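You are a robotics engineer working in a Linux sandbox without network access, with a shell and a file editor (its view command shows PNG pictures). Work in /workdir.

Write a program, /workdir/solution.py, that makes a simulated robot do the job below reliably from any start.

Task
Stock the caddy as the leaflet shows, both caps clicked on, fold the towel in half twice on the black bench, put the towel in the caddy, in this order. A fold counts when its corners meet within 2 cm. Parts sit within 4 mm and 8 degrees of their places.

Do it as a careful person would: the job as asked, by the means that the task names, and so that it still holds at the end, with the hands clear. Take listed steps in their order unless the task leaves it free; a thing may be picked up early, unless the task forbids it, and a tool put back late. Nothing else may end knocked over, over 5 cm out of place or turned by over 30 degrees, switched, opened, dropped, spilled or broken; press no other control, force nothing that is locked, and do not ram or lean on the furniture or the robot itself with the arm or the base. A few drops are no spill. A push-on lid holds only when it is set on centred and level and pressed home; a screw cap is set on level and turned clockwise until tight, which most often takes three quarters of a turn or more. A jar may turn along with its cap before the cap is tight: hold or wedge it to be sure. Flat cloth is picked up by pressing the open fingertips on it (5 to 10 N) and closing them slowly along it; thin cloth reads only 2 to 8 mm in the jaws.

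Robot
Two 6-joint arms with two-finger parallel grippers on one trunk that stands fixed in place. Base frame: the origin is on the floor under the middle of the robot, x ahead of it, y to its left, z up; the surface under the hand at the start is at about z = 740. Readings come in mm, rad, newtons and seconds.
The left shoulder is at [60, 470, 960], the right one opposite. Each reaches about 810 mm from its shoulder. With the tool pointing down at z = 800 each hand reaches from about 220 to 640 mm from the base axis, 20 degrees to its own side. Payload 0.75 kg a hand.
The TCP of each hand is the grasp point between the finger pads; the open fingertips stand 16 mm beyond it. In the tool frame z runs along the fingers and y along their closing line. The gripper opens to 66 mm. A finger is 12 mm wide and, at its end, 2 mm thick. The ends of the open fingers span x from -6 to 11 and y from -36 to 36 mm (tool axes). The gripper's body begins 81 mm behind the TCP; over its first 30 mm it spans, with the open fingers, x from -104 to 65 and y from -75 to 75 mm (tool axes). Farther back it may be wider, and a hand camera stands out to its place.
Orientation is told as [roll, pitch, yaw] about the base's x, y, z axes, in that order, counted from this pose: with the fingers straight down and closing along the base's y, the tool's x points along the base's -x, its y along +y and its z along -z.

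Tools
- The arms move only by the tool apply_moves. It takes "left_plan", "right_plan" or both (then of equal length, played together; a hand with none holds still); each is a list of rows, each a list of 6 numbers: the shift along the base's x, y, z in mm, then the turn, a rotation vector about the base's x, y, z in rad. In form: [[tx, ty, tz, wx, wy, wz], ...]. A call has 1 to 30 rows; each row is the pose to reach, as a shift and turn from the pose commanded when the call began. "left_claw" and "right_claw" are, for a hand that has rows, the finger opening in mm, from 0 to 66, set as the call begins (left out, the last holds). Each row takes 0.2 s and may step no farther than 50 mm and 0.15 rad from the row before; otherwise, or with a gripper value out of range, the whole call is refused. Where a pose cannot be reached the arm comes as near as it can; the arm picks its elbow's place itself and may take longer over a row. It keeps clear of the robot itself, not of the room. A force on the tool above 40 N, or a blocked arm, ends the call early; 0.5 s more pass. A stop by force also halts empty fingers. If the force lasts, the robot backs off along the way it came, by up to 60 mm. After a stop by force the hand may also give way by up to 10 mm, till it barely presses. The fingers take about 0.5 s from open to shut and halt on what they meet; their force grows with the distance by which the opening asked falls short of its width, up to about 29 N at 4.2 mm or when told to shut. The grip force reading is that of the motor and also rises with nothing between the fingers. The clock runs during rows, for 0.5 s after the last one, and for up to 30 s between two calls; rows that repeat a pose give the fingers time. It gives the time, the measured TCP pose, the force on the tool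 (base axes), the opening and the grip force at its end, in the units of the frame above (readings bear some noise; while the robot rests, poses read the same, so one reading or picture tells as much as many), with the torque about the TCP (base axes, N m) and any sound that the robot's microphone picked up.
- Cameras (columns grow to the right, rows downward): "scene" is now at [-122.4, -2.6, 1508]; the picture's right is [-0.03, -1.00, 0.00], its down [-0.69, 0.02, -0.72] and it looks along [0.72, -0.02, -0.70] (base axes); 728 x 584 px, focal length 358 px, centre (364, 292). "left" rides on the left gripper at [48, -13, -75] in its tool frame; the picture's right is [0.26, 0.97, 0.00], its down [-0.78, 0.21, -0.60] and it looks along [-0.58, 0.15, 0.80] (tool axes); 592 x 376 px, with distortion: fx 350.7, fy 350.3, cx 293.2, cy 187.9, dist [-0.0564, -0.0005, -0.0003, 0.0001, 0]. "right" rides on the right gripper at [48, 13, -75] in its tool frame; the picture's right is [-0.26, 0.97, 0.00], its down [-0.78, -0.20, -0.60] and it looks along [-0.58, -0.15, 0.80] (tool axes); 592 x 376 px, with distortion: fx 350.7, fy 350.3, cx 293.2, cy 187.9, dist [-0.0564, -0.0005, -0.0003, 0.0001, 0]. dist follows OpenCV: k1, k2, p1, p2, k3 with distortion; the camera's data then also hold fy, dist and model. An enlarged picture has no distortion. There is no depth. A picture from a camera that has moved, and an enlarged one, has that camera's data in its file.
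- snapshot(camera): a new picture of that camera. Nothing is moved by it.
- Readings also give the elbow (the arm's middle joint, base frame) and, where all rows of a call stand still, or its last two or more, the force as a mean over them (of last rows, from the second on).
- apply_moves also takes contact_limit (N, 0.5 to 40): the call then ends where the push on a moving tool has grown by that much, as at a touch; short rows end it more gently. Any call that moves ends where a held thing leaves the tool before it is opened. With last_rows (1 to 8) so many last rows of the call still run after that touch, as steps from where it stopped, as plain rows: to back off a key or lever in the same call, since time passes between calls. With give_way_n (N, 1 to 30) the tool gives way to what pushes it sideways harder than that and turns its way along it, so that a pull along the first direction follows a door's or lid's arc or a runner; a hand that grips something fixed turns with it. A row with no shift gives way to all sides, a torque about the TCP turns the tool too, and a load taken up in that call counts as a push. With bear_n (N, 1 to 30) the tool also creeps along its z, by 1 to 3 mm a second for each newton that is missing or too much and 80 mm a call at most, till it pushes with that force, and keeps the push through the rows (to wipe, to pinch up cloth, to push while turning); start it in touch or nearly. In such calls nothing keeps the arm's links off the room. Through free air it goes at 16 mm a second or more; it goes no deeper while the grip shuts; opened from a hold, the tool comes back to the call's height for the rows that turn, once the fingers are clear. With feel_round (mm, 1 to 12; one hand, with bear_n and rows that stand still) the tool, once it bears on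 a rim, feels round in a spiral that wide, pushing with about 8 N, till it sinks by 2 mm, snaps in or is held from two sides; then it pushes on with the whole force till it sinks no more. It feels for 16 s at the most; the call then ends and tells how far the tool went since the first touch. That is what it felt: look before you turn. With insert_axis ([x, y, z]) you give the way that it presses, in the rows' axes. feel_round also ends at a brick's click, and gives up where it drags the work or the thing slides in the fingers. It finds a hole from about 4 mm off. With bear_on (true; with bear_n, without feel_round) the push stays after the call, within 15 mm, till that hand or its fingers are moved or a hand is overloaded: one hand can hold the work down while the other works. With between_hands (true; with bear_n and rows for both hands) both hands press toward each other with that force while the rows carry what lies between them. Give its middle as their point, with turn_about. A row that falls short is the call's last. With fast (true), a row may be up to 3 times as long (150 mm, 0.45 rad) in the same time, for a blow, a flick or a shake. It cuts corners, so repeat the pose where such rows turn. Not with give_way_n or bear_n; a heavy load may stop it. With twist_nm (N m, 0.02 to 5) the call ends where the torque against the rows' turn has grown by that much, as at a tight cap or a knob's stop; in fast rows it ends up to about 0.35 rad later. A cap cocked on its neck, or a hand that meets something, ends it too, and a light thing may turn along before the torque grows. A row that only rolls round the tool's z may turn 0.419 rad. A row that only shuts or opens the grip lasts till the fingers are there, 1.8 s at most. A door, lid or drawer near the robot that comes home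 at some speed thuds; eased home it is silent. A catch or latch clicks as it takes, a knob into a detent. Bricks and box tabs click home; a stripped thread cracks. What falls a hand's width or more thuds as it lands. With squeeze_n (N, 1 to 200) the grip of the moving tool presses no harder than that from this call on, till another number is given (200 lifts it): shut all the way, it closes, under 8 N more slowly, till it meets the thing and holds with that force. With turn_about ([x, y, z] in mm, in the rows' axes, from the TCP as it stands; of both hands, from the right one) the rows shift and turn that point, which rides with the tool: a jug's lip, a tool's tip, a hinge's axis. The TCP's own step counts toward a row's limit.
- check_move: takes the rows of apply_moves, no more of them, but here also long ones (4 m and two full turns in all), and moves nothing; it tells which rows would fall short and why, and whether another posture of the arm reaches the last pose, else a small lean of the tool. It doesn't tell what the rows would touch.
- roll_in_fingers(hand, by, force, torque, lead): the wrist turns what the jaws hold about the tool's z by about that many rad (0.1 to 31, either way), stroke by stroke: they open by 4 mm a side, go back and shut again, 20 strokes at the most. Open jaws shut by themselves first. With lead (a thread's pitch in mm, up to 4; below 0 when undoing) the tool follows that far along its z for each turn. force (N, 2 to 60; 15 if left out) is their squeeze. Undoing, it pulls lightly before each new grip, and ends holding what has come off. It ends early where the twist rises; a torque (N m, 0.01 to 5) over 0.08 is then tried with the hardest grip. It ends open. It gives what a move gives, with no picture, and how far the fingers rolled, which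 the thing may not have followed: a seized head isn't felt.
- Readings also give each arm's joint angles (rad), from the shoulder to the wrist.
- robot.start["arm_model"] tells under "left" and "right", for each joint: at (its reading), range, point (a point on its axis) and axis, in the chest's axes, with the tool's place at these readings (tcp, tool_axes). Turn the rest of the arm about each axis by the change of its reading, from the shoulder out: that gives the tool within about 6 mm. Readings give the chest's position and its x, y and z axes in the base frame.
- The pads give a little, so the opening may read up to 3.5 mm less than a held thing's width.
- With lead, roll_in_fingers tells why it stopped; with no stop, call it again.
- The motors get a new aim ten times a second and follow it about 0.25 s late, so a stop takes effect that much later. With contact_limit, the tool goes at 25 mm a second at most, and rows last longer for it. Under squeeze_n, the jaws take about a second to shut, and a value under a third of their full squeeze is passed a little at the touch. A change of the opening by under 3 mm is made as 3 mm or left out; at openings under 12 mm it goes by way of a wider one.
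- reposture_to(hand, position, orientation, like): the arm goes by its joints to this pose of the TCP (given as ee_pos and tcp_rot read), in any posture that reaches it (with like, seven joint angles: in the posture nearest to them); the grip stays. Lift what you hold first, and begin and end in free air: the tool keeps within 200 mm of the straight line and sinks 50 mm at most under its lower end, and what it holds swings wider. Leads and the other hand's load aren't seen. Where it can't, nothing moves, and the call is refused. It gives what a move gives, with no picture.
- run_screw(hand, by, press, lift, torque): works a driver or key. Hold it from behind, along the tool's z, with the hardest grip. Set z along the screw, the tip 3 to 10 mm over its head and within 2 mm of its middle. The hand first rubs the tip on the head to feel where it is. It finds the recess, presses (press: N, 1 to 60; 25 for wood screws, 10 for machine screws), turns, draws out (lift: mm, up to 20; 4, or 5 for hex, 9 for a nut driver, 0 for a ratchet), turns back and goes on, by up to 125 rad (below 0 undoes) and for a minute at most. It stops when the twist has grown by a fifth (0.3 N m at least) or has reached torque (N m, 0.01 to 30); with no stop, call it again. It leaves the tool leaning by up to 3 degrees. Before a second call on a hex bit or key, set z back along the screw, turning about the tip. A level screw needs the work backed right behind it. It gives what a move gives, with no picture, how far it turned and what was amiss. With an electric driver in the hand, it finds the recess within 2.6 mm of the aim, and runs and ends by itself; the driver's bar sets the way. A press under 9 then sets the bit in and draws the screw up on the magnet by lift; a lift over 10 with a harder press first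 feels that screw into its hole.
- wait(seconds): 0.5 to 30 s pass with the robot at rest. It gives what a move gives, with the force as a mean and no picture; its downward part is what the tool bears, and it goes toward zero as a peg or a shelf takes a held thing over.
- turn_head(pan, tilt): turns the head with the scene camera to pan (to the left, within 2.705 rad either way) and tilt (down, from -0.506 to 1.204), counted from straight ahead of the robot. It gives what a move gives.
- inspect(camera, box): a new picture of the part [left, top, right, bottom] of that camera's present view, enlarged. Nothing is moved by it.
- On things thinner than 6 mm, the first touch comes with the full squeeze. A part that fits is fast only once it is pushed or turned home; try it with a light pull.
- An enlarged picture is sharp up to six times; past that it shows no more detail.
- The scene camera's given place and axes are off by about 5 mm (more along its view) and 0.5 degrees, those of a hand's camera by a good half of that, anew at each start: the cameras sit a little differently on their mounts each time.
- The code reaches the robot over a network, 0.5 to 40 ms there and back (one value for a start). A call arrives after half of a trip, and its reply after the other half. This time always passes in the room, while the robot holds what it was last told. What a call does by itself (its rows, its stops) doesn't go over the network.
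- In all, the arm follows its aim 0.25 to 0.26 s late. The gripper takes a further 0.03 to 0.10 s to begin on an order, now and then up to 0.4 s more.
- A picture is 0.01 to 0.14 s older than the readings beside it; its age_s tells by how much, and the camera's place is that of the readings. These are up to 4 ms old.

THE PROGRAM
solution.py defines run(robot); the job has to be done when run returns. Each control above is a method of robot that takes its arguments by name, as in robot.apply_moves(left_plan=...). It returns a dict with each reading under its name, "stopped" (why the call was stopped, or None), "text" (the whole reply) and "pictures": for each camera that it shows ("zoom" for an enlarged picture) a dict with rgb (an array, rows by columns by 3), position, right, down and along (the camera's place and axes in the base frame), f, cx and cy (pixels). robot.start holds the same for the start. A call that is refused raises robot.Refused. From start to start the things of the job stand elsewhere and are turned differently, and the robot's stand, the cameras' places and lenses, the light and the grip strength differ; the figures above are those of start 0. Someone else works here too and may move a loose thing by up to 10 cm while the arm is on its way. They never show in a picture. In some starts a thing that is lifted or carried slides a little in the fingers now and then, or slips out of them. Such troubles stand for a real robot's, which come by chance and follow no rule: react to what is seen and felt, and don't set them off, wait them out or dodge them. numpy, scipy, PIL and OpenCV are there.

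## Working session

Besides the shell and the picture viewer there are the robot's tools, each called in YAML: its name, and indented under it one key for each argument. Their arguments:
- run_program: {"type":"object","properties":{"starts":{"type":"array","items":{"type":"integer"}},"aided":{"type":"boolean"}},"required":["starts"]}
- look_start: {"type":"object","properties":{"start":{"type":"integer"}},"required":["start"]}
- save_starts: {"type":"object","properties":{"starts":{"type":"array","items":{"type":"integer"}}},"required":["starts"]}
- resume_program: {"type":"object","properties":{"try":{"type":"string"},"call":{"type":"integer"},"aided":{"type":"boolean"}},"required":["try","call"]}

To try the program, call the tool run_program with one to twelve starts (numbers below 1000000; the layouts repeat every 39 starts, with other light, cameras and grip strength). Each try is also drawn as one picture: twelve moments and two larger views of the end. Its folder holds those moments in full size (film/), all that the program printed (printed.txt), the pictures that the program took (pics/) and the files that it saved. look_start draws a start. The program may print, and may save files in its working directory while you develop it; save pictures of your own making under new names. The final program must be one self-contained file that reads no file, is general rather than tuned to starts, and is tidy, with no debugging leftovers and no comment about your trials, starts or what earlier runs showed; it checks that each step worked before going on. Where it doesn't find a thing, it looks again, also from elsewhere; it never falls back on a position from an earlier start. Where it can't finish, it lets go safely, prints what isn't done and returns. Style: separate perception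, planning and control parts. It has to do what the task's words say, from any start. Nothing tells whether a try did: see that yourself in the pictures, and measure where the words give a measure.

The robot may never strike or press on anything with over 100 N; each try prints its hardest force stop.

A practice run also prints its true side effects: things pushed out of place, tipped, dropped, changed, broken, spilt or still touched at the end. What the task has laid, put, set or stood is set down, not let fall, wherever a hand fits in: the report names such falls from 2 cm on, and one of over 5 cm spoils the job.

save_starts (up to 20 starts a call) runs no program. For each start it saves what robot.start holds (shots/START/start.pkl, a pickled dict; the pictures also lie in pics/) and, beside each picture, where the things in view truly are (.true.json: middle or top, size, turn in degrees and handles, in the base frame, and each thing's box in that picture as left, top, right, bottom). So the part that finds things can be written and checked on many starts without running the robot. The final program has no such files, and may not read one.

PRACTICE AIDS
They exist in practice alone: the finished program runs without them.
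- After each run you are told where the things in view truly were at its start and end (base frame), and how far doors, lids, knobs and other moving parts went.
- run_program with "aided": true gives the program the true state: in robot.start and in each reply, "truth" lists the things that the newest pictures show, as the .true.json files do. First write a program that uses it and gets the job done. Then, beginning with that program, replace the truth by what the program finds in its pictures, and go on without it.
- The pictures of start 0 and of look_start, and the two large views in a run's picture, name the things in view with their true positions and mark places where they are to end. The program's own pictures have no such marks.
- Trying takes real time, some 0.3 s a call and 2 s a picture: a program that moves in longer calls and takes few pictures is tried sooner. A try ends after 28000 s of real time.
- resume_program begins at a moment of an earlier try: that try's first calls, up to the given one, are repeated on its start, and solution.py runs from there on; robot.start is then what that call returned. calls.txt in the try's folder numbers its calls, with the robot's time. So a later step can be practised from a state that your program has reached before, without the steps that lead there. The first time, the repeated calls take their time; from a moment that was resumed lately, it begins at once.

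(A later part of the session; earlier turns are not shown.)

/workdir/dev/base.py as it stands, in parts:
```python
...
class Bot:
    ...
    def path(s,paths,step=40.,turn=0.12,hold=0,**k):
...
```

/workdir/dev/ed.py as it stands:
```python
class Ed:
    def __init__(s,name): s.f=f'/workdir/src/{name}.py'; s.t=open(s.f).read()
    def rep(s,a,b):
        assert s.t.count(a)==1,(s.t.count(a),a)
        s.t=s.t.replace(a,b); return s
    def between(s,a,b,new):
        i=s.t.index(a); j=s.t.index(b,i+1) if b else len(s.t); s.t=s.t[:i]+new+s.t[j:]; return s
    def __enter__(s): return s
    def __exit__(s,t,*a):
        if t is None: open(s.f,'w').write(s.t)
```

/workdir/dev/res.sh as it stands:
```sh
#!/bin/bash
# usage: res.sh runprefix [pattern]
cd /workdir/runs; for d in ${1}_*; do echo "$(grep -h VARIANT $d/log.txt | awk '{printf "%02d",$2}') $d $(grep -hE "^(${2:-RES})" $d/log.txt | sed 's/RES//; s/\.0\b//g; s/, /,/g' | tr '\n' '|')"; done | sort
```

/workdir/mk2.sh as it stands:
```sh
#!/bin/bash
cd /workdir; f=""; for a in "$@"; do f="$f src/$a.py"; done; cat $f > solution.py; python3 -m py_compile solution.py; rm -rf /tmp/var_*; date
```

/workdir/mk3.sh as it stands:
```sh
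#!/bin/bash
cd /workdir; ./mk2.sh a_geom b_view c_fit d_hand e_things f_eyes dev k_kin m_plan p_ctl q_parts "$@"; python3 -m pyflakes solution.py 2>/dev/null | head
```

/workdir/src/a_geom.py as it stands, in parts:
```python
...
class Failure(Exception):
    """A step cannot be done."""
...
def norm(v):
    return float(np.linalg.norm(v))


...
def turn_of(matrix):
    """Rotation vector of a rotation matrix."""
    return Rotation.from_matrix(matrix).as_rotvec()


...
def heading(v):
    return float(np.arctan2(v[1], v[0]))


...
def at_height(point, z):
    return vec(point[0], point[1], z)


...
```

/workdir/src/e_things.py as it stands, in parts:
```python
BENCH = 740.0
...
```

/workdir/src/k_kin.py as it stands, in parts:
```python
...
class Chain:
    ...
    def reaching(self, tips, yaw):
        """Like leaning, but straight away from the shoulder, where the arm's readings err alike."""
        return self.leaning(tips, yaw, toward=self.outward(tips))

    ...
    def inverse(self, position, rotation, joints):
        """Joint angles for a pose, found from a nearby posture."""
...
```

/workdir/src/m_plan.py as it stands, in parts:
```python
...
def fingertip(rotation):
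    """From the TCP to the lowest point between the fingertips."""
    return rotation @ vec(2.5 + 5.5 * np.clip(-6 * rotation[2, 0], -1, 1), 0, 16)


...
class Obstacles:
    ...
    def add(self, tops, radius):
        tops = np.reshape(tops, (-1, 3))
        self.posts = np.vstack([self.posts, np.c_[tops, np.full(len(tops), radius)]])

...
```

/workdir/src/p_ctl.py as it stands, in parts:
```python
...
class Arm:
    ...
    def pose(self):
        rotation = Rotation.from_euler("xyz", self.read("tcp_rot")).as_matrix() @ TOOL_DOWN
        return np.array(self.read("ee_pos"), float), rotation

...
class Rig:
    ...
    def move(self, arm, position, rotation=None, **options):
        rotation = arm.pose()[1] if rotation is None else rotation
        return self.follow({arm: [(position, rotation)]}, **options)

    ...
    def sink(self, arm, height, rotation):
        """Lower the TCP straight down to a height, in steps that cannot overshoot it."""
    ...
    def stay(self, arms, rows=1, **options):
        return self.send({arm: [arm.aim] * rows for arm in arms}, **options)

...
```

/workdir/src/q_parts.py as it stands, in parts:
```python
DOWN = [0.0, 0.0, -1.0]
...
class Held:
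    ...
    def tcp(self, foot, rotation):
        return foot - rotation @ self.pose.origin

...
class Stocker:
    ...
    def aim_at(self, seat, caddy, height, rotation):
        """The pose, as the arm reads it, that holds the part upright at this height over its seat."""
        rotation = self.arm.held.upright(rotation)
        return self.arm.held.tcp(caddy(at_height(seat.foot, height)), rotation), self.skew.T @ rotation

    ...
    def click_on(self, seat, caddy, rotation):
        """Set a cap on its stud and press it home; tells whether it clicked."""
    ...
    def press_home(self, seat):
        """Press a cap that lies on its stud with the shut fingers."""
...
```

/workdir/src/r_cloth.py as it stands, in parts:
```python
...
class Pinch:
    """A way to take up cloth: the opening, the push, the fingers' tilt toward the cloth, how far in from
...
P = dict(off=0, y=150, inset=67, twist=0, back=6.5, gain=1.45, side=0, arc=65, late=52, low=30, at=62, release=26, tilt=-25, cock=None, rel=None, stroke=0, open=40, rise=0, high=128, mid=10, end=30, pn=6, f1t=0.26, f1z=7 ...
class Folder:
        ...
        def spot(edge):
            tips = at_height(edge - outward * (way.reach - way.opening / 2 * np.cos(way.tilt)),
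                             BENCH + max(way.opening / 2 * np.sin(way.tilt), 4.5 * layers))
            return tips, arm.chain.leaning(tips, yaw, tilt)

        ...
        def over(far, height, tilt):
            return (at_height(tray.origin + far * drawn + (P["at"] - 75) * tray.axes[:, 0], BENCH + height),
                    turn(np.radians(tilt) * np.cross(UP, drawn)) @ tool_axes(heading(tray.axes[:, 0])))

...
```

```bash
cd /workdir && cat > tmp/e1.py <<'EOF'
import sys; sys.path.insert(0,'dev')
from ed import Ed
with Ed('q_parts') as e:
    e.between('    def click_on(', '    def press_home(', '''    def click_on(self, seat, caddy, rotation):
        """Set a cap on its stud and press it home; tells whether it clicked."""
        position, axes = self.aim_at(seat, caddy, seat.top, rotation)
        said = self.rig.move(self.arm, position, axes, speed=40)["text"]
        for force, width in ((16, 5), (24, 4)):
            if "snap" not in said:
                said = self.rig.stay([self.arm], 4, bear_n=force, insert_axis=DOWN, feel_round=width)["text"]
                went = self.arm.pose()[0] - position
                if went[2] > -4 or norm(went[:2]) > 5:
                    break
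        if "snap" in said:
            self.clicked.add(seat)
        return seat in self.clicked

''')
    e.rep("caddy(at_height(seat.foot, height)), rotation), self.skew.T @ rotation","caddy(at_height(seat.aim, height)), rotation), self.skew.T @ rotation")
    e.rep("miss = caddy.inverse()(part.origin) - seat.foot","miss = caddy.inverse()(part.origin) - seat.aim")
    e.rep("""        for _ in range(3):
            if (self.click_on""","""        for _ in range(4):
            if (self.click_on""")
    e.rep("""        level = spot[2] + held.bias + np.median([1.0] + arm.sinking)
        self.rig.sink(arm, held.tcp(at_height(spot, level + held.kind.gap), rotation)[2], rotation)""","""        level = spot[2] + held.bias + np.median([1.0] + arm.sinking)
        height = held.tcp(at_height(spot, level + held.kind.gap), rotation)[2]
        self.rig.sink(arm, max(height, level + 4 - fingertip(rotation)[2]), rotation)""")
with Ed('e_things') as e:
    e.rep('''top is the height of the rim or stud that it goes over."""

    def __init__(self, name, kind, place, height, top):
        self.name, self.kind, self.foot, self.top = name, kind, at_height(place, height), top
''','''top is the height of the rim or stud that it goes over.

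    The hand aims short of the place by so much, since its camera, looking ahead, underrates the way.
    """

    def __init__(self, name, kind, place, height, top, short=0.0):
        self.name, self.kind, self.foot, self.top = name, kind, at_height(place, height), top
        self.aim = self.foot - [short, 0, 0]
''')
    e.rep("THIN_PEG, 30, 99.5)","THIN_PEG, 30, 99.5, 1.5)")
    e.rep("THIN_PEG, 91.5, 99.5)","THIN_PEG, 91.5, 99.5, 2.3)")
    e.rep("THICK_PEG, 70, 78)]","THICK_PEG, 70, 78, 0.7)]")
with Ed('r_cloth') as e:
    e.rep("RIDGE_PINCH = Pinch(54, 9, 0.0, 0, 0, 1.5)","RIDGE_PINCH = Pinch(54, 5, 0.0, 0, 0, 1.5)")
    e.rep("back=6.5","back=5")
    e.rep('''pressing = {"bear_n": way.force, "insert_axis": DOWN}''','''pressing = {"bear_n": way.force + 3 * min(self.misses, 2), "insert_axis": DOWN}''')
    e.rep('''            raise Failure("the fingers did not catch the towel")
''','''            self.misses += 1
            raise Failure("the fingers did not catch the towel")
        self.misses = 0
''')
    e.rep("self.folds = 0\n","self.folds = self.misses = 0\n")
    e.rep('''        landing = arm.chain.reaching(at_height(goal + 65 * left, BENCH + 50), heading(ahead) + np.radians(P["twist"]))
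''','')
    e.rep('''        swing = turn_of(landing @ axes.T)
''','''        landing = arm.chain.reaching(at_height(end - 30 * left, BENCH + 60), heading(ahead))
        swing = turn_of(landing @ axes.T)
''')
EOF
python3 tmp/e1.py && ./mk3.sh r_cloth x_v s_job; rm -rf /tmp/var_k
```

```text
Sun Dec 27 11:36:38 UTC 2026
```

run_program:
  starts: [10,11,14,16,18,19,20,21,22,24,25,28]
  aided: true

```text
start 10: the program ran to its end; ended at 533 s after 500 calls; force stops 0; side effects: none; picture: runs/044_start10/film.png
truly, at the start (base frame, mm): round brush middle [334.0, 305.0, 768.0], turned 169.0 degrees; red tape roll middle [563.0, 255.0, 749.0], turned -150.0 degrees; blue tape roll middle [454.0, 272.0, 749.0], turned -118.0 degrees; waste bag roll middle [415.0, 454.0, 770.0], turned 69.0 degrees; peg cap middle [431.0, 372.0, 748.0], turned -127.0 degrees; peg cap middle [471.0, 193.0, 748.0], turned -86.0 degrees; towel middle [421.0, -90.0, 743.0], its own corners [[274.0, 122.0, 743.0], [265.0, -280.0, 743.0], [562.0, -296.0, 743.0], [570.0, 106.0, 743.0]], 100% lying open; black bench top [564.0, -80.0, 740.0], turned 0.0 degrees; caddy top [410.0, -425.0, 744.0], turned -90.0 degrees; caddy middle [448.0, -425.0, 790.0], turned -90.0 degrees; leaflet middle [761.0, -337.0, 873.0], turned -93.0 degrees
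truly, at the end (base frame, mm): round brush middle [570.0, -354.0, 780.0], turned 92.0 degrees; red tape roll middle [573.0, -430.0, 779.0], turned 117.0 degrees; blue tape roll middle [572.0, -429.0, 798.0], turned 154.0 degrees; waste bag roll middle [572.0, -499.0, 800.0], turned -54.0 degrees; peg cap middle [572.0, -429.0, 818.0], turned 131.0 degrees; peg cap middle [572.0, -499.0, 840.0], turned -175.0 degrees; towel middle [403.0, -440.0, 758.0], its own corners [[315.0, -366.0, 765.0], [327.0, -365.0, 747.0], [318.0, -359.0, 752.0], [309.0, -358.0, 759.0]], 27% lying open; black bench top [564.0, -80.0, 740.0], turned 0.0 degrees; caddy top [410.0, -425.0, 744.0], turned -90.0 degrees; caddy middle [448.0, -425.0, 790.0], turned -90.0 degrees
The caddy is stocked and the folded towel lies in it.

start 11: the program ran to its end; ended at 536 s after 479 calls; force stops 0; side effects: none; picture: runs/044_start11/film.png
truly, at the start (base frame, mm): round brush middle [400.0, 376.0, 768.0], turned 38.0 degrees; red tape roll middle [377.0, 259.0, 749.0], turned 157.0 degrees; blue tape roll middle [570.0, 386.0, 749.0], turned -74.0 degrees; waste bag roll middle [460.0, 214.0, 770.0], turned -62.0 degrees; peg cap middle [480.0, 300.0, 748.0], turned 6.0 degrees; peg cap middle [492.0, 386.0, 748.0], turned -97.0 degrees; towel middle [501.0, -31.0, 743.0], its own corners [[339.0, 171.0, 743.0], [357.0, -231.0, 743.0], [654.0, -227.0, 743.0], [636.0, 175.0, 743.0]], 100% lying open; black bench top [614.0, -30.0, 740.0], turned 0.0 degrees; caddy top [460.0, -375.0, 744.0], turned -90.0 degrees
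truly, at the end (base frame, mm): round brush middle [621.0, -304.0, 780.0], turned -39.0 degrees; red tape roll middle [622.0, -380.0, 779.0], turned 92.0 degrees; blue tape roll middle [621.0, -380.0, 798.0], turned -166.0 degrees; waste bag roll middle [620.0, -450.0, 800.0], turned -136.0 degrees; peg cap middle [620.0, -449.0, 840.0], turned -85.0 degrees; peg cap middle [621.0, -379.0, 818.0], turned 159.0 degrees; towel middle [448.0, -389.0, 758.0], its own corners [[370.0, -314.0, 765.0], [369.0, -309.0, 747.0], [366.0, -298.0, 751.0], [368.0, -301.0, 760.0]], 26% lying open; black bench top [614.0, -30.0, 740.0], turned 0.0 degrees; caddy top [459.0, -374.0, 744.0], turned -90.0 degrees; caddy middle [496.0, -375.0, 790.0], turned -90.0 degrees
The caddy is stocked and the folded towel lies in it.

start 14: the program ran to its end; ended at 507 s after 446 calls; force stops 0; side effects: none; picture: runs/044_start14/film.png
truly, at the start (base frame, mm): round brush middle [488.0, 400.0, 768.0], turned -170.0 degrees; red tape roll middle [432.0, 273.0, 749.0], turned -108.0 degrees; blue tape roll middle [345.0, 325.0, 749.0], turned -36.0 degrees; waste bag roll middle [616.0, 442.0, 770.0], turned 18.0 degrees; peg cap middle [678.0, 197.0, 748.0], turned 102.0 degrees; peg cap middle [422.0, 397.0, 748.0], turned -113.0 degrees; towel middle [401.0, -3.0, 743.0], its own corners [[248.0, 205.0, 743.0], [251.0, -197.0, 743.0], [548.0, -205.0, 743.0], [545.0, 197.0, 743.0]], 100% lying open; black bench top [564.0, -30.0, 740.0], turned 0.0 degrees; caddy top [410.0, -375.0, 744.0], turned -90.0 degrees; caddy middle [448.0, -375.0, 790.0], turned -90.0 degrees
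truly, at the end (base frame, mm): round brush middle [571.0, -303.0, 780.0], turned 97.0 degrees; red tape roll middle [573.0, -379.0, 779.0], turned 168.0 degrees; blue tape roll middle [573.0, -378.0, 798.0], turned -121.0 degrees; waste bag roll middle [571.0, -449.0, 800.0], turned -98.0 degrees; peg cap middle [572.0, -449.0, 840.0], turned 5.0 degrees; peg cap middle [572.0, -379.0, 818.0], turned 146.0 degrees; towel middle [409.0, -394.0, 759.0], its own corners [[332.0, -315.0, 767.0], [332.0, -315.0, 747.0], [325.0, -310.0, 752.0], [329.0, -306.0, 759.0]], 25% lying open; black bench top [564.0, -30.0, 740.0], turned 0.0 degrees; caddy top [410.0, -375.0, 744.0], turned -90.0 degrees; caddy middle [448.0, -375.0, 790.0], turned -90.0 degrees
The caddy is stocked and the folded towel lies in it.

start 16: the program ran to its end; ended at 561 s after 509 calls; force stops 0; side effects: none; picture: runs/044_start16/film.png
truly, at the start (base frame, mm): round brush middle [694.0, 175.0, 768.0], turned -110.0 degrees; red tape roll middle [450.0, 475.0, 749.0], turned 87.0 degrees; blue tape roll middle [530.0, 311.0, 749.0], turned -80.0 degrees; waste bag roll middle [553.0, 225.0, 770.0], turned -176.0 degrees; peg cap middle [576.0, 393.0, 748.0], turned -132.0 degrees; peg cap middle [345.0, 274.0, 748.0], turned 160.0 degrees; towel middle [458.0, -44.0, 743.0], its own corners [[300.0, 161.0, 743.0], [311.0, -241.0, 743.0], [608.0, -243.0, 743.0], [597.0, 159.0, 743.0]], 100% lying open; black bench top [564.0, -30.0, 740.0], turned 0.0 degrees; caddy top [410.0, -375.0, 744.0], turned -90.0 degrees; caddy middle [448.0, -375.0, 790.0], turned -90.0 degrees
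truly, at the end (base frame, mm): round brush middle [571.0, -303.0, 780.0], turned 179.0 degrees; red tape roll middle [573.0, -378.0, 779.0], turned -20.0 degrees; blue tape roll middle [573.0, -378.0, 798.0], turned -167.0 degrees; waste bag roll middle [572.0, -450.0, 800.0], turned 96.0 degrees; peg cap middle [572.0, -449.0, 840.0], turned 121.0 degrees; peg cap middle [572.0, -379.0, 818.0], turned 87.0 degrees; towel middle [420.0, -391.0, 759.0], its own corners [[347.0, -307.0, 765.0], [339.0, -320.0, 747.0], [329.0, -310.0, 752.0], [342.0, -304.0, 759.0]], 26% lying open; black bench top [564.0, -30.0, 740.0], turned 0.0 degrees; caddy top [410.0, -375.0, 744.0], turned -90.0 degrees; caddy middle [448.0, -375.0, 790.0], turned -90.0 degrees
truly, parts that move: mailer tuck flap turns from 90 (shut) to 0 (open) degrees: -0 at the start, -0 to -0 on the way, -0 at the end
The caddy is stocked and the folded towel lies in it.

start 18: the program ran to its end; ended at 527 s after 498 calls; force stops 0; side effects: none; picture: runs/044_start18/film.png
truly, at the start (base frame, mm): round brush middle [349.0, 470.0, 768.0], turned -139.0 degrees; red tape roll middle [593.0, 269.0, 749.0], turned 174.0 degrees; blue tape roll middle [245.0, 227.0, 749.0], turned 11.0 degrees; waste bag roll middle [318.0, 216.0, 770.0], turned 42.0 degrees; peg cap middle [566.0, 190.0, 748.0], turned -123.0 degrees; peg cap middle [321.0, 313.0, 748.0], turned -5.0 degrees; towel middle [389.0, -21.0, 743.0], its own corners [[237.0, 188.0, 743.0], [238.0, -215.0, 743.0], [535.0, -224.0, 743.0], [534.0, 179.0, 743.0]], 100% lying open; black bench top [514.0, -30.0, 740.0], turned 0.0 degrees; caddy top [360.0, -375.0, 744.0], turned -90.0 degrees; caddy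 middle [398.0, -375.0, 790.0], turned -90.0 degrees; leaflet middle [721.0, -337.0, 873.0], turned -91.0 degrees
truly, at the end (base frame, mm): round brush middle [523.0, -303.0, 780.0], turned 119.0 degrees; red tape roll middle [523.0, -379.0, 779.0], turned 84.0 degrees; blue tape roll middle [523.0, -380.0, 798.0], turned -60.0 degrees; waste bag roll middle [522.0, -450.0, 800.0], turned -28.0 degrees; peg cap middle [522.0, -379.0, 818.0], turned 157.0 degrees; peg cap middle [522.0, -449.0, 840.0], turned -94.0 degrees; towel middle [339.0, -384.0, 758.0], its own corners [[271.0, -302.0, 770.0], [261.0, -300.0, 747.0], [258.0, -295.0, 753.0], [264.0, -289.0, 759.0]], 27% lying open; black bench top [514.0, -30.0, 740.0], turned 0.0 degrees; caddy top [360.0, -375.0, 744.0], turned -90.0 degrees; caddy middle [398.0, -375.0, 790.0], turned -90.0 degrees; leaflet middle [721.0, -337.0, 873.0], turned -91.0 degrees
The caddy is stocked and the folded towel lies in it.

start 19: the program ran to its end; ended at 607 s after 551 calls; force stops 0; side effects: none; picture: runs/044_start19/film.png
truly, at the start (base frame, mm): round brush middle [304.0, 379.0, 768.0], turned 1.0 degrees; red tape roll middle [377.0, 408.0, 749.0], turned 18.0 degrees; blue tape roll middle [523.0, 238.0, 749.0], turned 62.0 degrees; waste bag roll middle [711.0, 417.0, 770.0], turned 144.0 degrees; peg cap middle [576.0, 339.0, 748.0], turned -50.0 degrees; peg cap middle [504.0, 373.0, 748.0], turned -1.0 degrees; towel middle [476.0, -37.0, 743.0], its own corners [[339.0, 183.0, 743.0], [311.0, -219.0, 743.0], [606.0, -249.0, 743.0], [635.0, 151.0, 743.0]], 100% lying open; black bench top [564.0, -30.0, 740.0], turned 0.0 degrees; caddy top [410.0, -375.0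, 744.0], turned -90.0 degrees; caddy middle [448.0, -375.0, 790.0], turned -90.0 degrees
truly, at the end (base frame, mm): round brush middle [571.0, -305.0, 780.0], turned -68.0 degrees; red tape roll middle [573.0, -379.0, 779.0], turned -71.0 degrees; blue tape roll middle [572.0, -379.0, 798.0], turned -11.0 degrees; waste bag roll middle [572.0, -449.0, 800.0], turned 36.0 degrees; peg cap middle [573.0, -449.0, 840.0], turned -148.0 degrees; peg cap middle [572.0, -379.0, 818.0], turned -88.0 degrees; towel middle [405.0, -391.0, 758.0], its own corners [[318.0, -330.0, 766.0], [323.0, -324.0, 747.0], [316.0, -307.0, 747.0], [313.0, -316.0, 760.0]], 27% lying open; black bench top [564.0, -30.0, 740.0], turned 0.0 degrees; caddy top [410.0, -375.0, 744.0], turned -90.0 degrees; caddy middle [448.0, -375.0, 790.0], turned -90.0 degrees
Setback: the fingers did not catch the towel
The caddy is stocked and the folded towel lies in it.

start 20: the program ran to its end; ended at 533 s after 481 calls; force stops 0; side effects: none; picture: runs/044_start20/film.png
truly, at the start (base frame, mm): round brush middle [444.0, 320.0, 768.0], turned 17.0 degrees; red tape roll middle [432.0, 480.0, 749.0], turned 155.0 degrees; blue tape roll middle [709.0, 334.0, 749.0], turned -157.0 degrees; waste bag roll middle [377.0, 349.0, 770.0], turned 101.0 degrees; peg cap middle [552.0, 262.0, 748.0], turned 118.0 degrees; peg cap middle [415.0, 239.0, 748.0], turned -163.0 degrees; towel middle [504.0, -8.0, 743.0], its own corners [[359.0, 206.0, 743.0], [346.0, -196.0, 743.0], [642.0, -215.0, 743.0], [655.0, 186.0, 743.0]], 100% lying open; black bench top [614.0, -30.0, 740.0], turned 0.0 degrees; caddy top [460.0, -375.0, 744.0], turned -90.0 degrees; caddy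 middle [498.0, -375.0, 790.0], turned -90.0 degrees
truly, at the end (base frame, mm): round brush middle [623.0, -303.0, 780.0], turned -47.0 degrees; red tape roll middle [624.0, -379.0, 779.0], turned 62.0 degrees; blue tape roll middle [624.0, -379.0, 798.0], turned 123.0 degrees; waste bag roll middle [622.0, -449.0, 800.0], turned 23.0 degrees; peg cap middle [623.0, -379.0, 818.0], turned 41.0 degrees; peg cap middle [623.0, -449.0, 840.0], turned 131.0 degrees; towel middle [454.0, -389.0, 758.0], its own corners [[375.0, -317.0, 767.0], [374.0, -312.0, 747.0], [365.0, -307.0, 752.0], [365.0, -307.0, 762.0]], 26% lying open; black bench top [614.0, -30.0, 740.0], turned 0.0 degrees; caddy top [461.0, -376.0, 744.0], turned -90.0 degrees; caddy middle [498.0, -376.0, 790.0], turned -90.0 degrees
The caddy is stocked and the folded towel lies in it.

start 21: the program ran to its end; ended at 523 s after 466 calls; force stops 1, the hardest at 40 N; side effects: none; picture: runs/044_start21/film.png
truly, at the start (base frame, mm): round brush middle [326.0, 361.0, 768.0], turned -10.0 degrees; red tape roll middle [272.0, 240.0, 749.0], turned 47.0 degrees; blue tape roll middle [500.0, 319.0, 749.0], turned -70.0 degrees; waste bag roll middle [521.0, 221.0, 770.0], turned -172.0 degrees; peg cap middle [697.0, 287.0, 748.0], turned -153.0 degrees; peg cap middle [636.0, 211.0, 748.0], turned 9.0 degrees; towel middle [431.0, -33.0, 743.0], its own corners [[286.0, 181.0, 743.0], [273.0, -221.0, 743.0], [570.0, -240.0, 743.0], [582.0, 162.0, 743.0]], 100% lying open; black bench top [564.0, -30.0, 740.0], turned 0.0 degrees; caddy top [410.0, -375.0, 744.0], turned -90.0 degrees; caddy middle [448.0, -375.0, 790.0], turned -90.0 degrees
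truly, at the end (base frame, mm): round brush middle [571.0, -303.0, 780.0], turned -95.0 degrees; red tape roll middle [572.0, -378.0, 779.0], turned -17.0 degrees; blue tape roll middle [573.0, -379.0, 798.0], turned -155.0 degrees; waste bag roll middle [571.0, -449.0, 800.0], turned 103.0 degrees; peg cap middle [572.0, -449.0, 840.0], turned 109.0 degrees; peg cap middle [572.0, -379.0, 818.0], turned -72.0 degrees; towel middle [400.0, -386.0, 758.0], its own corners [[321.0, -315.0, 766.0], [320.0, -309.0, 747.0], [313.0, -299.0, 751.0], [316.0, -302.0, 761.0]], 26% lying open; black bench top [564.0, -30.0, 740.0], turned 0.0 degrees; caddy top [410.0, -375.0, 744.0], turned -90.0 degrees; caddy middle [448.0, -375.0, 790.0], turned -90.0 degrees
Setback: the brush is not where it was
The caddy is stocked and the folded towel lies in it.

start 22: the program ran to its end; ended at 537 s after 469 calls; force stops 0; side effects: none; picture: runs/044_start22/film.png
truly, at the start (base frame, mm): round brush middle [423.0, 231.0, 768.0], turned 116.0 degrees; red tape roll middle [308.0, 250.0, 749.0], turned -131.0 degrees; blue tape roll middle [674.0, 166.0, 749.0], turned -164.0 degrees; waste bag roll middle [429.0, 372.0, 770.0], turned -118.0 degrees; peg cap middle [504.0, 214.0, 748.0], turned -39.0 degrees; peg cap middle [359.0, 356.0, 748.0], turned -88.0 degrees; towel middle [427.0, -97.0, 743.0], its own corners [[278.0, 114.0, 743.0], [273.0, -288.0, 743.0], [569.0, -302.0, 743.0], [575.0, 100.0, 743.0]], 100% lying open; black bench top [564.0, -80.0, 740.0], turned 0.0 degrees; caddy top [410.0, -425.0, 744.0], turned -90.0 degrees; caddy middle [448.0, -425.0, 790.0], turned -90.0 degrees; leaflet middle [727.0, -348.0, 873.0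], turned -89.0 degrees
truly, at the end (base frame, mm): round brush middle [572.0, -354.0, 780.0], turned 43.0 degrees; red tape roll middle [573.0, -430.0, 779.0], turned 155.0 degrees; blue tape roll middle [573.0, -430.0, 798.0], turned 110.0 degrees; waste bag roll middle [572.0, -499.0, 800.0], turned 135.0 degrees; peg cap middle [572.0, -429.0, 818.0], turned -124.0 degrees; peg cap middle [573.0, -499.0, 840.0], turned 170.0 degrees; towel middle [408.0, -445.0, 759.0], its own corners [[331.0, -369.0, 767.0], [327.0, -368.0, 747.0], [319.0, -366.0, 752.0], [330.0, -358.0, 759.0]], 25% lying open; black bench top [564.0, -80.0, 740.0], turned 0.0 degrees; caddy top [410.0, -425.0, 744.0], turned -90.0 degrees; caddy middle [448.0, -425.0, 790.0], turned -90.0 degrees
The caddy is stocked and the folded towel lies in it.

start 24: the program ran to its end; ended at 527 s after 481 calls; force stops 0; side effects: none; picture: runs/044_start24/film.png
truly, at the start (base frame, mm): round brush middle [567.0, 232.0, 768.0], turned -48.0 degrees; red tape roll middle [506.0, 330.0, 749.0], turned 169.0 degrees; blue tape roll middle [345.0, 360.0, 749.0], turned 75.0 degrees; waste bag roll middle [491.0, 457.0, 770.0], turned -115.0 degrees; peg cap middle [345.0, 238.0, 748.0], turned 170.0 degrees; peg cap middle [652.0, 282.0, 748.0], turned 64.0 degrees; towel middle [512.0, -27.0, 743.0], its own corners [[361.0, 182.0, 743.0], [360.0, -220.0, 743.0], [657.0, -230.0, 743.0], [657.0, 172.0, 743.0]], 100% lying open; black bench top [614.0, -30.0, 740.0], turned 0.0 degrees; caddy top [460.0, -375.0, 744.0], turned -90.0 degrees; caddy middle [498.0, -375.0, 790.0], turned -90.0 degrees
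truly, at the end (base frame, mm): round brush middle [620.0, -303.0, 780.0], turned -109.0 degrees; red tape roll middle [623.0, -378.0, 779.0], turned 94.0 degrees; blue tape roll middle [623.0, -379.0, 798.0], turned 2.0 degrees; waste bag roll middle [623.0, -449.0, 800.0], turned 150.0 degrees; peg cap middle [622.0, -449.0, 840.0], turned 98.0 degrees; peg cap middle [622.0, -379.0, 818.0], turned -15.0 degrees; towel middle [459.0, -387.0, 758.0], its own corners [[377.0, -305.0, 765.0], [389.0, -311.0, 747.0], [382.0, -303.0, 752.0], [374.0, -293.0, 758.0]], 27% lying open; black bench top [614.0, -30.0, 740.0], turned 0.0 degrees; caddy top [460.0, -375.0, 744.0], turned -90.0 degrees; caddy middle [498.0, -375.0, 790.0], turned -90.0 degrees
The caddy is stocked and the folded towel lies in it.

start 25: the program ran to its end; ended at 319 s after 256 calls; force stops 0; side effects: none; picture: runs/044_start25/film.png
truly, at the start (base frame, mm): round brush middle [351.0, 306.0, 768.0], turned 95.0 degrees; red tape roll middle [502.0, 402.0, 749.0], turned -20.0 degrees; blue tape roll middle [710.0, 199.0, 749.0], turned -81.0 degrees; waste bag roll middle [342.0, 386.0, 770.0], turned 170.0 degrees; peg cap middle [579.0, 289.0, 748.0], turned 138.0 degrees; peg cap middle [304.0, 463.0, 748.0], turned -26.0 degrees; towel middle [454.0, -32.0, 743.0], its own corners [[289.0, 168.0, 743.0], [313.0, -233.0, 743.0], [610.0, -226.0, 743.0], [586.0, 175.0, 743.0]], 100% lying open; black bench top [564.0, -30.0, 740.0], turned 0.0 degrees; caddy top [410.0, -375.0, 744.0], turned -90.0 degrees
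truly, at the end (base frame, mm): round brush middle [572.0, -302.0, 780.0], turned 34.0 degrees; red tape roll middle [573.0, -379.0, 779.0], turned -110.0 degrees; blue tape roll middle [784.0, 149.0, 749.0], turned -84.0 degrees; waste bag roll middle [342.0, 386.0, 770.0], turned 170.0 degrees; peg cap middle [579.0, 289.0, 748.0], turned 138.0 degrees; peg cap middle [304.0, 463.0, 748.0], turned -26.0 degrees; towel middle [454.0, -32.0, 743.0], its own corners [[289.0, 168.0, 743.0], [313.0, -233.0, 743.0], [610.0, -226.0, 743.0], [586.0, 175.0, 743.0]], 100% lying open; black bench top [564.0, -30.0, 740.0], turned 0.0 degrees; caddy top [410.0, -375.0, 744.0], turned -90.0 degrees; caddy middle [448.0, -375.0, 790.0], turned -90.0 degrees
Setback: there is no clear way to grip it
Setback: the blue tape is not to be seen
Setback: the blue tape is not to be seen
Setback: the blue tape is not to be seen
Setback: the blue tape is not to be seen
Setback: the blue tape is not to be seen
Not done: the blue tape on the thick peg; the bag roll on the thin peg; a cap on the thin peg; a cap on the thick peg; the towel's first fold; the towel's second fold; the towel in the caddy.

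start 28: the program ran to its end; ended at 605 s after 578 calls; force stops 0; side effects: none; picture: runs/044_start28/film.png
truly, at the start (base frame, mm): round brush middle [439.0, 344.0, 768.0], turned -94.0 degrees; red tape roll middle [672.0, 236.0, 749.0], turned 73.0 degrees; blue tape roll middle [485.0, 221.0, 749.0], turned 33.0 degrees; waste bag roll middle [741.0, 383.0, 770.0], turned 113.0 degrees; peg cap middle [572.0, 304.0, 748.0], turned 179.0 degrees; peg cap middle [514.0, 405.0, 748.0], turned -176.0 degrees; towel middle [467.0, -41.0, 743.0], its own corners [[321.0, 172.0, 743.0], [310.0, -230.0, 743.0], [607.0, -247.0, 743.0], [617.0, 154.0, 743.0]], 100% lying open; black bench top [614.0, -30.0, 740.0], turned 0.0 degrees; caddy top [460.0, -375.0, 744.0], turned -90.0 degrees
truly, at the end (base frame, mm): round brush middle [623.0, -302.0, 780.0], turned -177.0 degrees; red tape roll middle [623.0, -379.0, 779.0], turned -9.0 degrees; blue tape roll middle [623.0, -378.0, 798.0], turned -43.0 degrees; waste bag roll middle [621.0, -449.0, 800.0], turned 11.0 degrees; peg cap middle [622.0, -449.0, 840.0], turned 88.0 degrees; peg cap middle [622.0, -379.0, 818.0], turned 91.0 degrees; towel middle [448.0, -385.0, 758.0], its own corners [[373.0, -312.0, 765.0], [369.0, -305.0, 747.0], [361.0, -296.0, 751.0], [369.0, -296.0, 760.0]], 27% lying open; black bench top [614.0, -30.0, 740.0], turned 0.0 degrees; caddy top [460.0, -375.0, 744.0], turned -90.0 degrees; caddy middle [498.0, -375.0, 790.0], turned -90.0 degrees
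Setback: a move was cut short (stopped in row 8 (right hand): the held thing left the tool; the commanded pose is now the measured one)
Setback: a move was cut short (stopped in row 7 (right hand): the held thing left the tool; the commanded pose is now the measured one)
The caddy is stocked and the folded towel lies in it.
```

```bash
cd /workdir; dev/res.sh 044 | cut -c8-520; python3 tmp/a11.py 044
```

```text
start10 | stocked 373 409 312| sh -0.7 -3.1| op 4.2 4.5| is 410 157| F1 [8,-14] [8,-13]| sh 7.1| sh 1.2| op 6.2| mv 17 5 sl [1,-1] pe [2,0] le [0,-1]| is 206 164| 2 22 [[10,-2],[7,-12],[16,-15]]| W 23 [[15,-1],[6,-14],[15,-18]]| is 212 155| op 8.3| is 219 161| 3 19 [[12,1],[9,-6],[18,-7]]| undone 0|
start11 | stocked 380 413 316| sh 0.8 0.5| op 4.9 5.8| is 411 157| F1 [5,-12] [2,-11]| sh 1.1| sh 2.4| op 6.4| mv 21 1 sl [0,0] pe [-1,1] le [-1,1]| is 213 162| 2 13 [[-5,-2],[3,-11],[-1,-13]]| W 13 [[-1,2],[2,-10],[-1,-11]]| is 211 159| op 9.4| is 229 161| 3 16 [[-1,5],[3,-11],[1,-8]]| undone 0|
start14 | stocked 355 411 310| sh 1.9 1.8| op 4.3 3.8| is 407 154| F1 [8,-13] [7,-12]| sh 2.4| sh 0.8| op 6.8| mv 22 3 sl [0,0] pe [0,0] le [-1,0]| is 209 153| 2 13 [[-3,-2],[7,-11],[2,-12]]| W 13 [[1,1],[4,-12],[2,-12]]| is 204 157| op 8.9| is 220 158| 3 9 [[-0,-0],[7,-5],[3,-9]]| undone 0|
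start16 | stocked 404 414 308| sh -0.2 -2.2| op 4.2 3.9| is 407 152| F1 [10,-12] [8,-11]| sh -1.6| sh 2.9| op 7| mv 22 4 sl [0,0] pe [1,1] le [-1,0]| is 205 157| 2 22 [[-12,-4],[9,-10],[-6,-13]]| W 18 [[-7,1],[7,-11],[-6,-11]]| is 207 167| op 11.8| is 225 166| 3 18 [[-8,-13],[10,-10],[-3,-16]]| undone 0|
start18 | stocked 373 417 316| sh 1.3 -1.2| op 4.3 5.5| is 410 158| F1 [8,-9] [2,-9]| sh -2.1| sh 2.2| op 6.2| mv 20 5 sl [0,0] pe [2,-0] le [-1,-1]| is 211 163| 2 18 [[-14,-3],[2,-9],[-8,-16]]| W 17 [[-10,1],[1,-10],[-8,-15]]| is 213 160| op 9| is 227 164| 3 15 [[-10,2],[3,-5],[-3,-11]]| undone 0|
start19 | stocked 413 412 311| sh 0.4 -3.1| op 0 4.4| FAIL 438 the fingers did not catch the towel| sh 0.3 -3.5| op 6.4 4.4| is 407 154| F1 [8,-13] [0,-17]| sh 3.2| sh 2.2| op 6.8| mv 24 -1 sl [0,0] pe [1,1] le [1,-1]| is 210 161| 2 18 [[-6,-2],[0,-18],[0,-15]]| W 18 [[-1,1],[-3,-17],[-0,-14]]| is 208 162| op 9.2| is 218 154| 3 23 [[5,6],[7,-17],[10,-8]]| undone 0|
start20 | stocked 385 397 304| sh -0.5 -0.3| op 4.8 6| is 406 150| F1 [15,-12] [7,-14]| sh 2.4| sh 6.7| op 6| mv 28 0 sl [0,0] pe [-1,1] le [-0,0]| is 203 157| 2 18 [[-6,-2],[7,-14],[5,-15]]| W 18 [[-2,2],[4,-14],[3,-15]]| is 212 155| op 9| is 221 151| 3 14 [[-1,5],[9,-5],[9,-5]]| undone 0|
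start21 | FAIL 20 the brush is not where it was| stocked 368 410 309| sh -0.6 -2.8| op 4.3 4.3| is 407 151| F1 [12,-11] [5,-12]| sh 1.1| sh 6.7| op 6.5| mv 24 1 sl [0,0] pe [-0,1] le [-1,-0]| is 205 159| 2 16 [[-8,-2],[5,-12],[-1,-15]]| W 17 [[-5,3],[3,-12],[-2,-14]]| is 210 154| op 11.9| is 218 156| 3 18 [[-1,6],[7,-10],[4,-7]]| undone 0|
start22 | stocked 378 418 316| sh -0.4 2.8| op 4.2 4.2| is 411 155| F1 [5,-10] [8,-10]| sh -6.3| sh -0.6| op 6.6| mv 23 2 sl [0,0] pe [1,1] le [-0,-1]| is 208 159| 2 16 [[-6,-2],[8,-10],[-5,-14]]| W 15 [[-2,2],[7,-10],[-6,-11]]| is 211 171| op 8.7| is 228 171| 3 14 [[-4,1],[8,-2],[-3,-10]]| undone 0|
start24 | stocked 378 406 307| sh -2.4 -4.7| op 4.1 4.3| is 400 156| F1 [5,-11] [7,-11]| sh 2.5| sh -1.6| op 6.2| mv 12 4 sl [0,0] pe [2,-1] le [-1,0]| is 206 160| 2 25 [[9,-6],[7,-11],[13,-21]]| W 23 [[10,-5],[4,-13],[8,-22]]| is 210 149| op 9.4| is 211 159| 3 23 [[12,-6],[7,-8],[15,-18]]| undone 0|
start25 | FAIL 129 there is no clear way to grip it| FAIL 155 the blue tape is not to be seen| FAIL 180 the blue tape is not to be seen| FAIL 205 the blue tape is not to be seen| FAIL 230 the blue tape is not to be seen| FAIL 255 the blue tape is not to be seen| undone 7|
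start28 | FAIL 48 a move was cut short (stopped in row 8 (right hand): the held thing le| FAIL 193 a move was cut short (stopped in row 7 (right hand): the held thing le| stocked 452 410 314| sh 0.3 1.4| op 4.2 5.1| is 409 153| F1 [11,-10] [7,-12]| sh 0.2| sh 1.8| op 6.3| mv 25 3 sl [0,0] pe [1,1] le [-2,-1]| is 209 158| 2 20 [[-12,-5],[7,-11],[-5,-16]]| W 18 [[-8,-0],[5,-12],[-5,-14]]| is 211 165| op 8.7| is 220 167| 3 20 [[-4,7],[8,-9],[-0,-9]]| undone 0|
044_21 thck [-0.4,0.0,16.0] t1 |[0.2,-0.6,7.6] 0s |[0.3,0.6,-1.2] 3s SNAP sank
044_22 thck [-0.4,0.0,14.0] t0 |[-0.1,0.1,8.2] 0s |[-0.0,0.3,0.4] 2s SNAP sank
044_24 thck [-0.4,0.0,15.0] t1 |[-1.5,2.2,9.3] 0s |[0.2,0.7,-0.6] 3s SNAP sank
044_10 thin [-0.4,-0.4,14.5] t2 |[-0.9,-1.1,7.8] 0s |[-0.3,0.5,0.5] 3s SNAP sank
044_14 thin [-0.4,0.6,15.5] t1 |[-0.8,1.9,10.1] 0s |[-0.5,1.2,0.4] 3s SNAP sank
044_19 thin [-0.4,0.6,13.5] t2 |[0.2,-0.2,6.9] 0s |[1.4,0.2,0.3] 4s SNAP sank
044_20 thin [-0.4,0.6,15.5] t2 |[-0.6,1.1,6.6] 0s |[0.6,0.8,-0.5] 4s SNAP sank
044_18 thck [-1.4,0.0,11.0] t3 |[-1.5,1.7,7.5] 0s |[-1.4,0.6,-1.8] 3s SNAP sank
044_14 thck [0.6,0.0,17.0] t1 |[-0.5,-0.4,8.4] 0s |[-0.0,0.0,0.1] 2s SNAP sank
044_19 thck [-0.4,-1.0,13.0] t2 |[0.5,-1.2,6.3] 0s |[-0.1,0.1,-0.7] 4s SNAP sank
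044_20 thck [-0.4,1.0,14.0] t1 |[-1.2,0.1,6.9] 0s |[-0.3,0.6,0.1] 2s SNAP sank
044_28 thck [0.6,0.0,16.0] t1 |[-0.4,-0.4,4.3] 0s |[0.1,0.2,0.3] 4s SNAP sank
044_18 thin [-1.4,-0.4,13.5] t1 |[-1.5,-0.2,7.2] 0s |[-0.2,1.0,-0.4] 5s SNAP sank
044_21 thin [0.6,-0.4,17.5] t1 |[-0.8,0.0,7.9] 0s |[0.3,0.4,0.6] 2s SNAP sank
044_22 thin [-1.4,-0.4,13.5] t2 |[0.6,0.2,7.1] 0s |[0.4,0.3,0.5] 2s sank |[-0.3,0.7,-0.2] 7s SNAP sank
044_28 thin [0.6,-0.4,15.5] t0 |[0.3,0.7,8.5] 0s |[0.3,0.8,0.1] 3s SNAP sank
044_11 thin [0.6,0.6,16.5] t1 |[1.3,-0.9,8.3] 0s |[-1.9,0.9,-0.5] 5s SNAP sank
044_16 thin [-1.4,0.6,16.5] t4 |[-0.1,-0.2,9.0] 0s |[0.1,0.1,0.5] 2s SNAP sank
044_24 thin [0.6,0.6,14.5] t2 |[0.4,-0.5,8.0] 0s |[1.3,0.6,-0.3] 6s sank |[6.7,-0.2,-30.1] 5s SNAP sank
044_10 thck [-1.4,-1.0,13.0] t2 |[-2.3,0.4,7.2] 0s |[-1.0,0.3,0.0] 2s SNAP sank
044_11 thck [-1.4,-1.0,16.0] t1 |[-0.2,-1.0,7.3] 0s |[-1.0,-1.4,0.2] 4s SNAP sank
044_16 thck [-1.4,1.0,14.0] t3 |[0.7,1.1,10.4] 0s |[-0.6,0.0,-1.9] 6s SNAP sank
044_19 thin [-1.4,-1.4,15.5] t2 |[0.2,-1.7,7.8] 0s |[10.6,0.6,0.8] 7s sank
```

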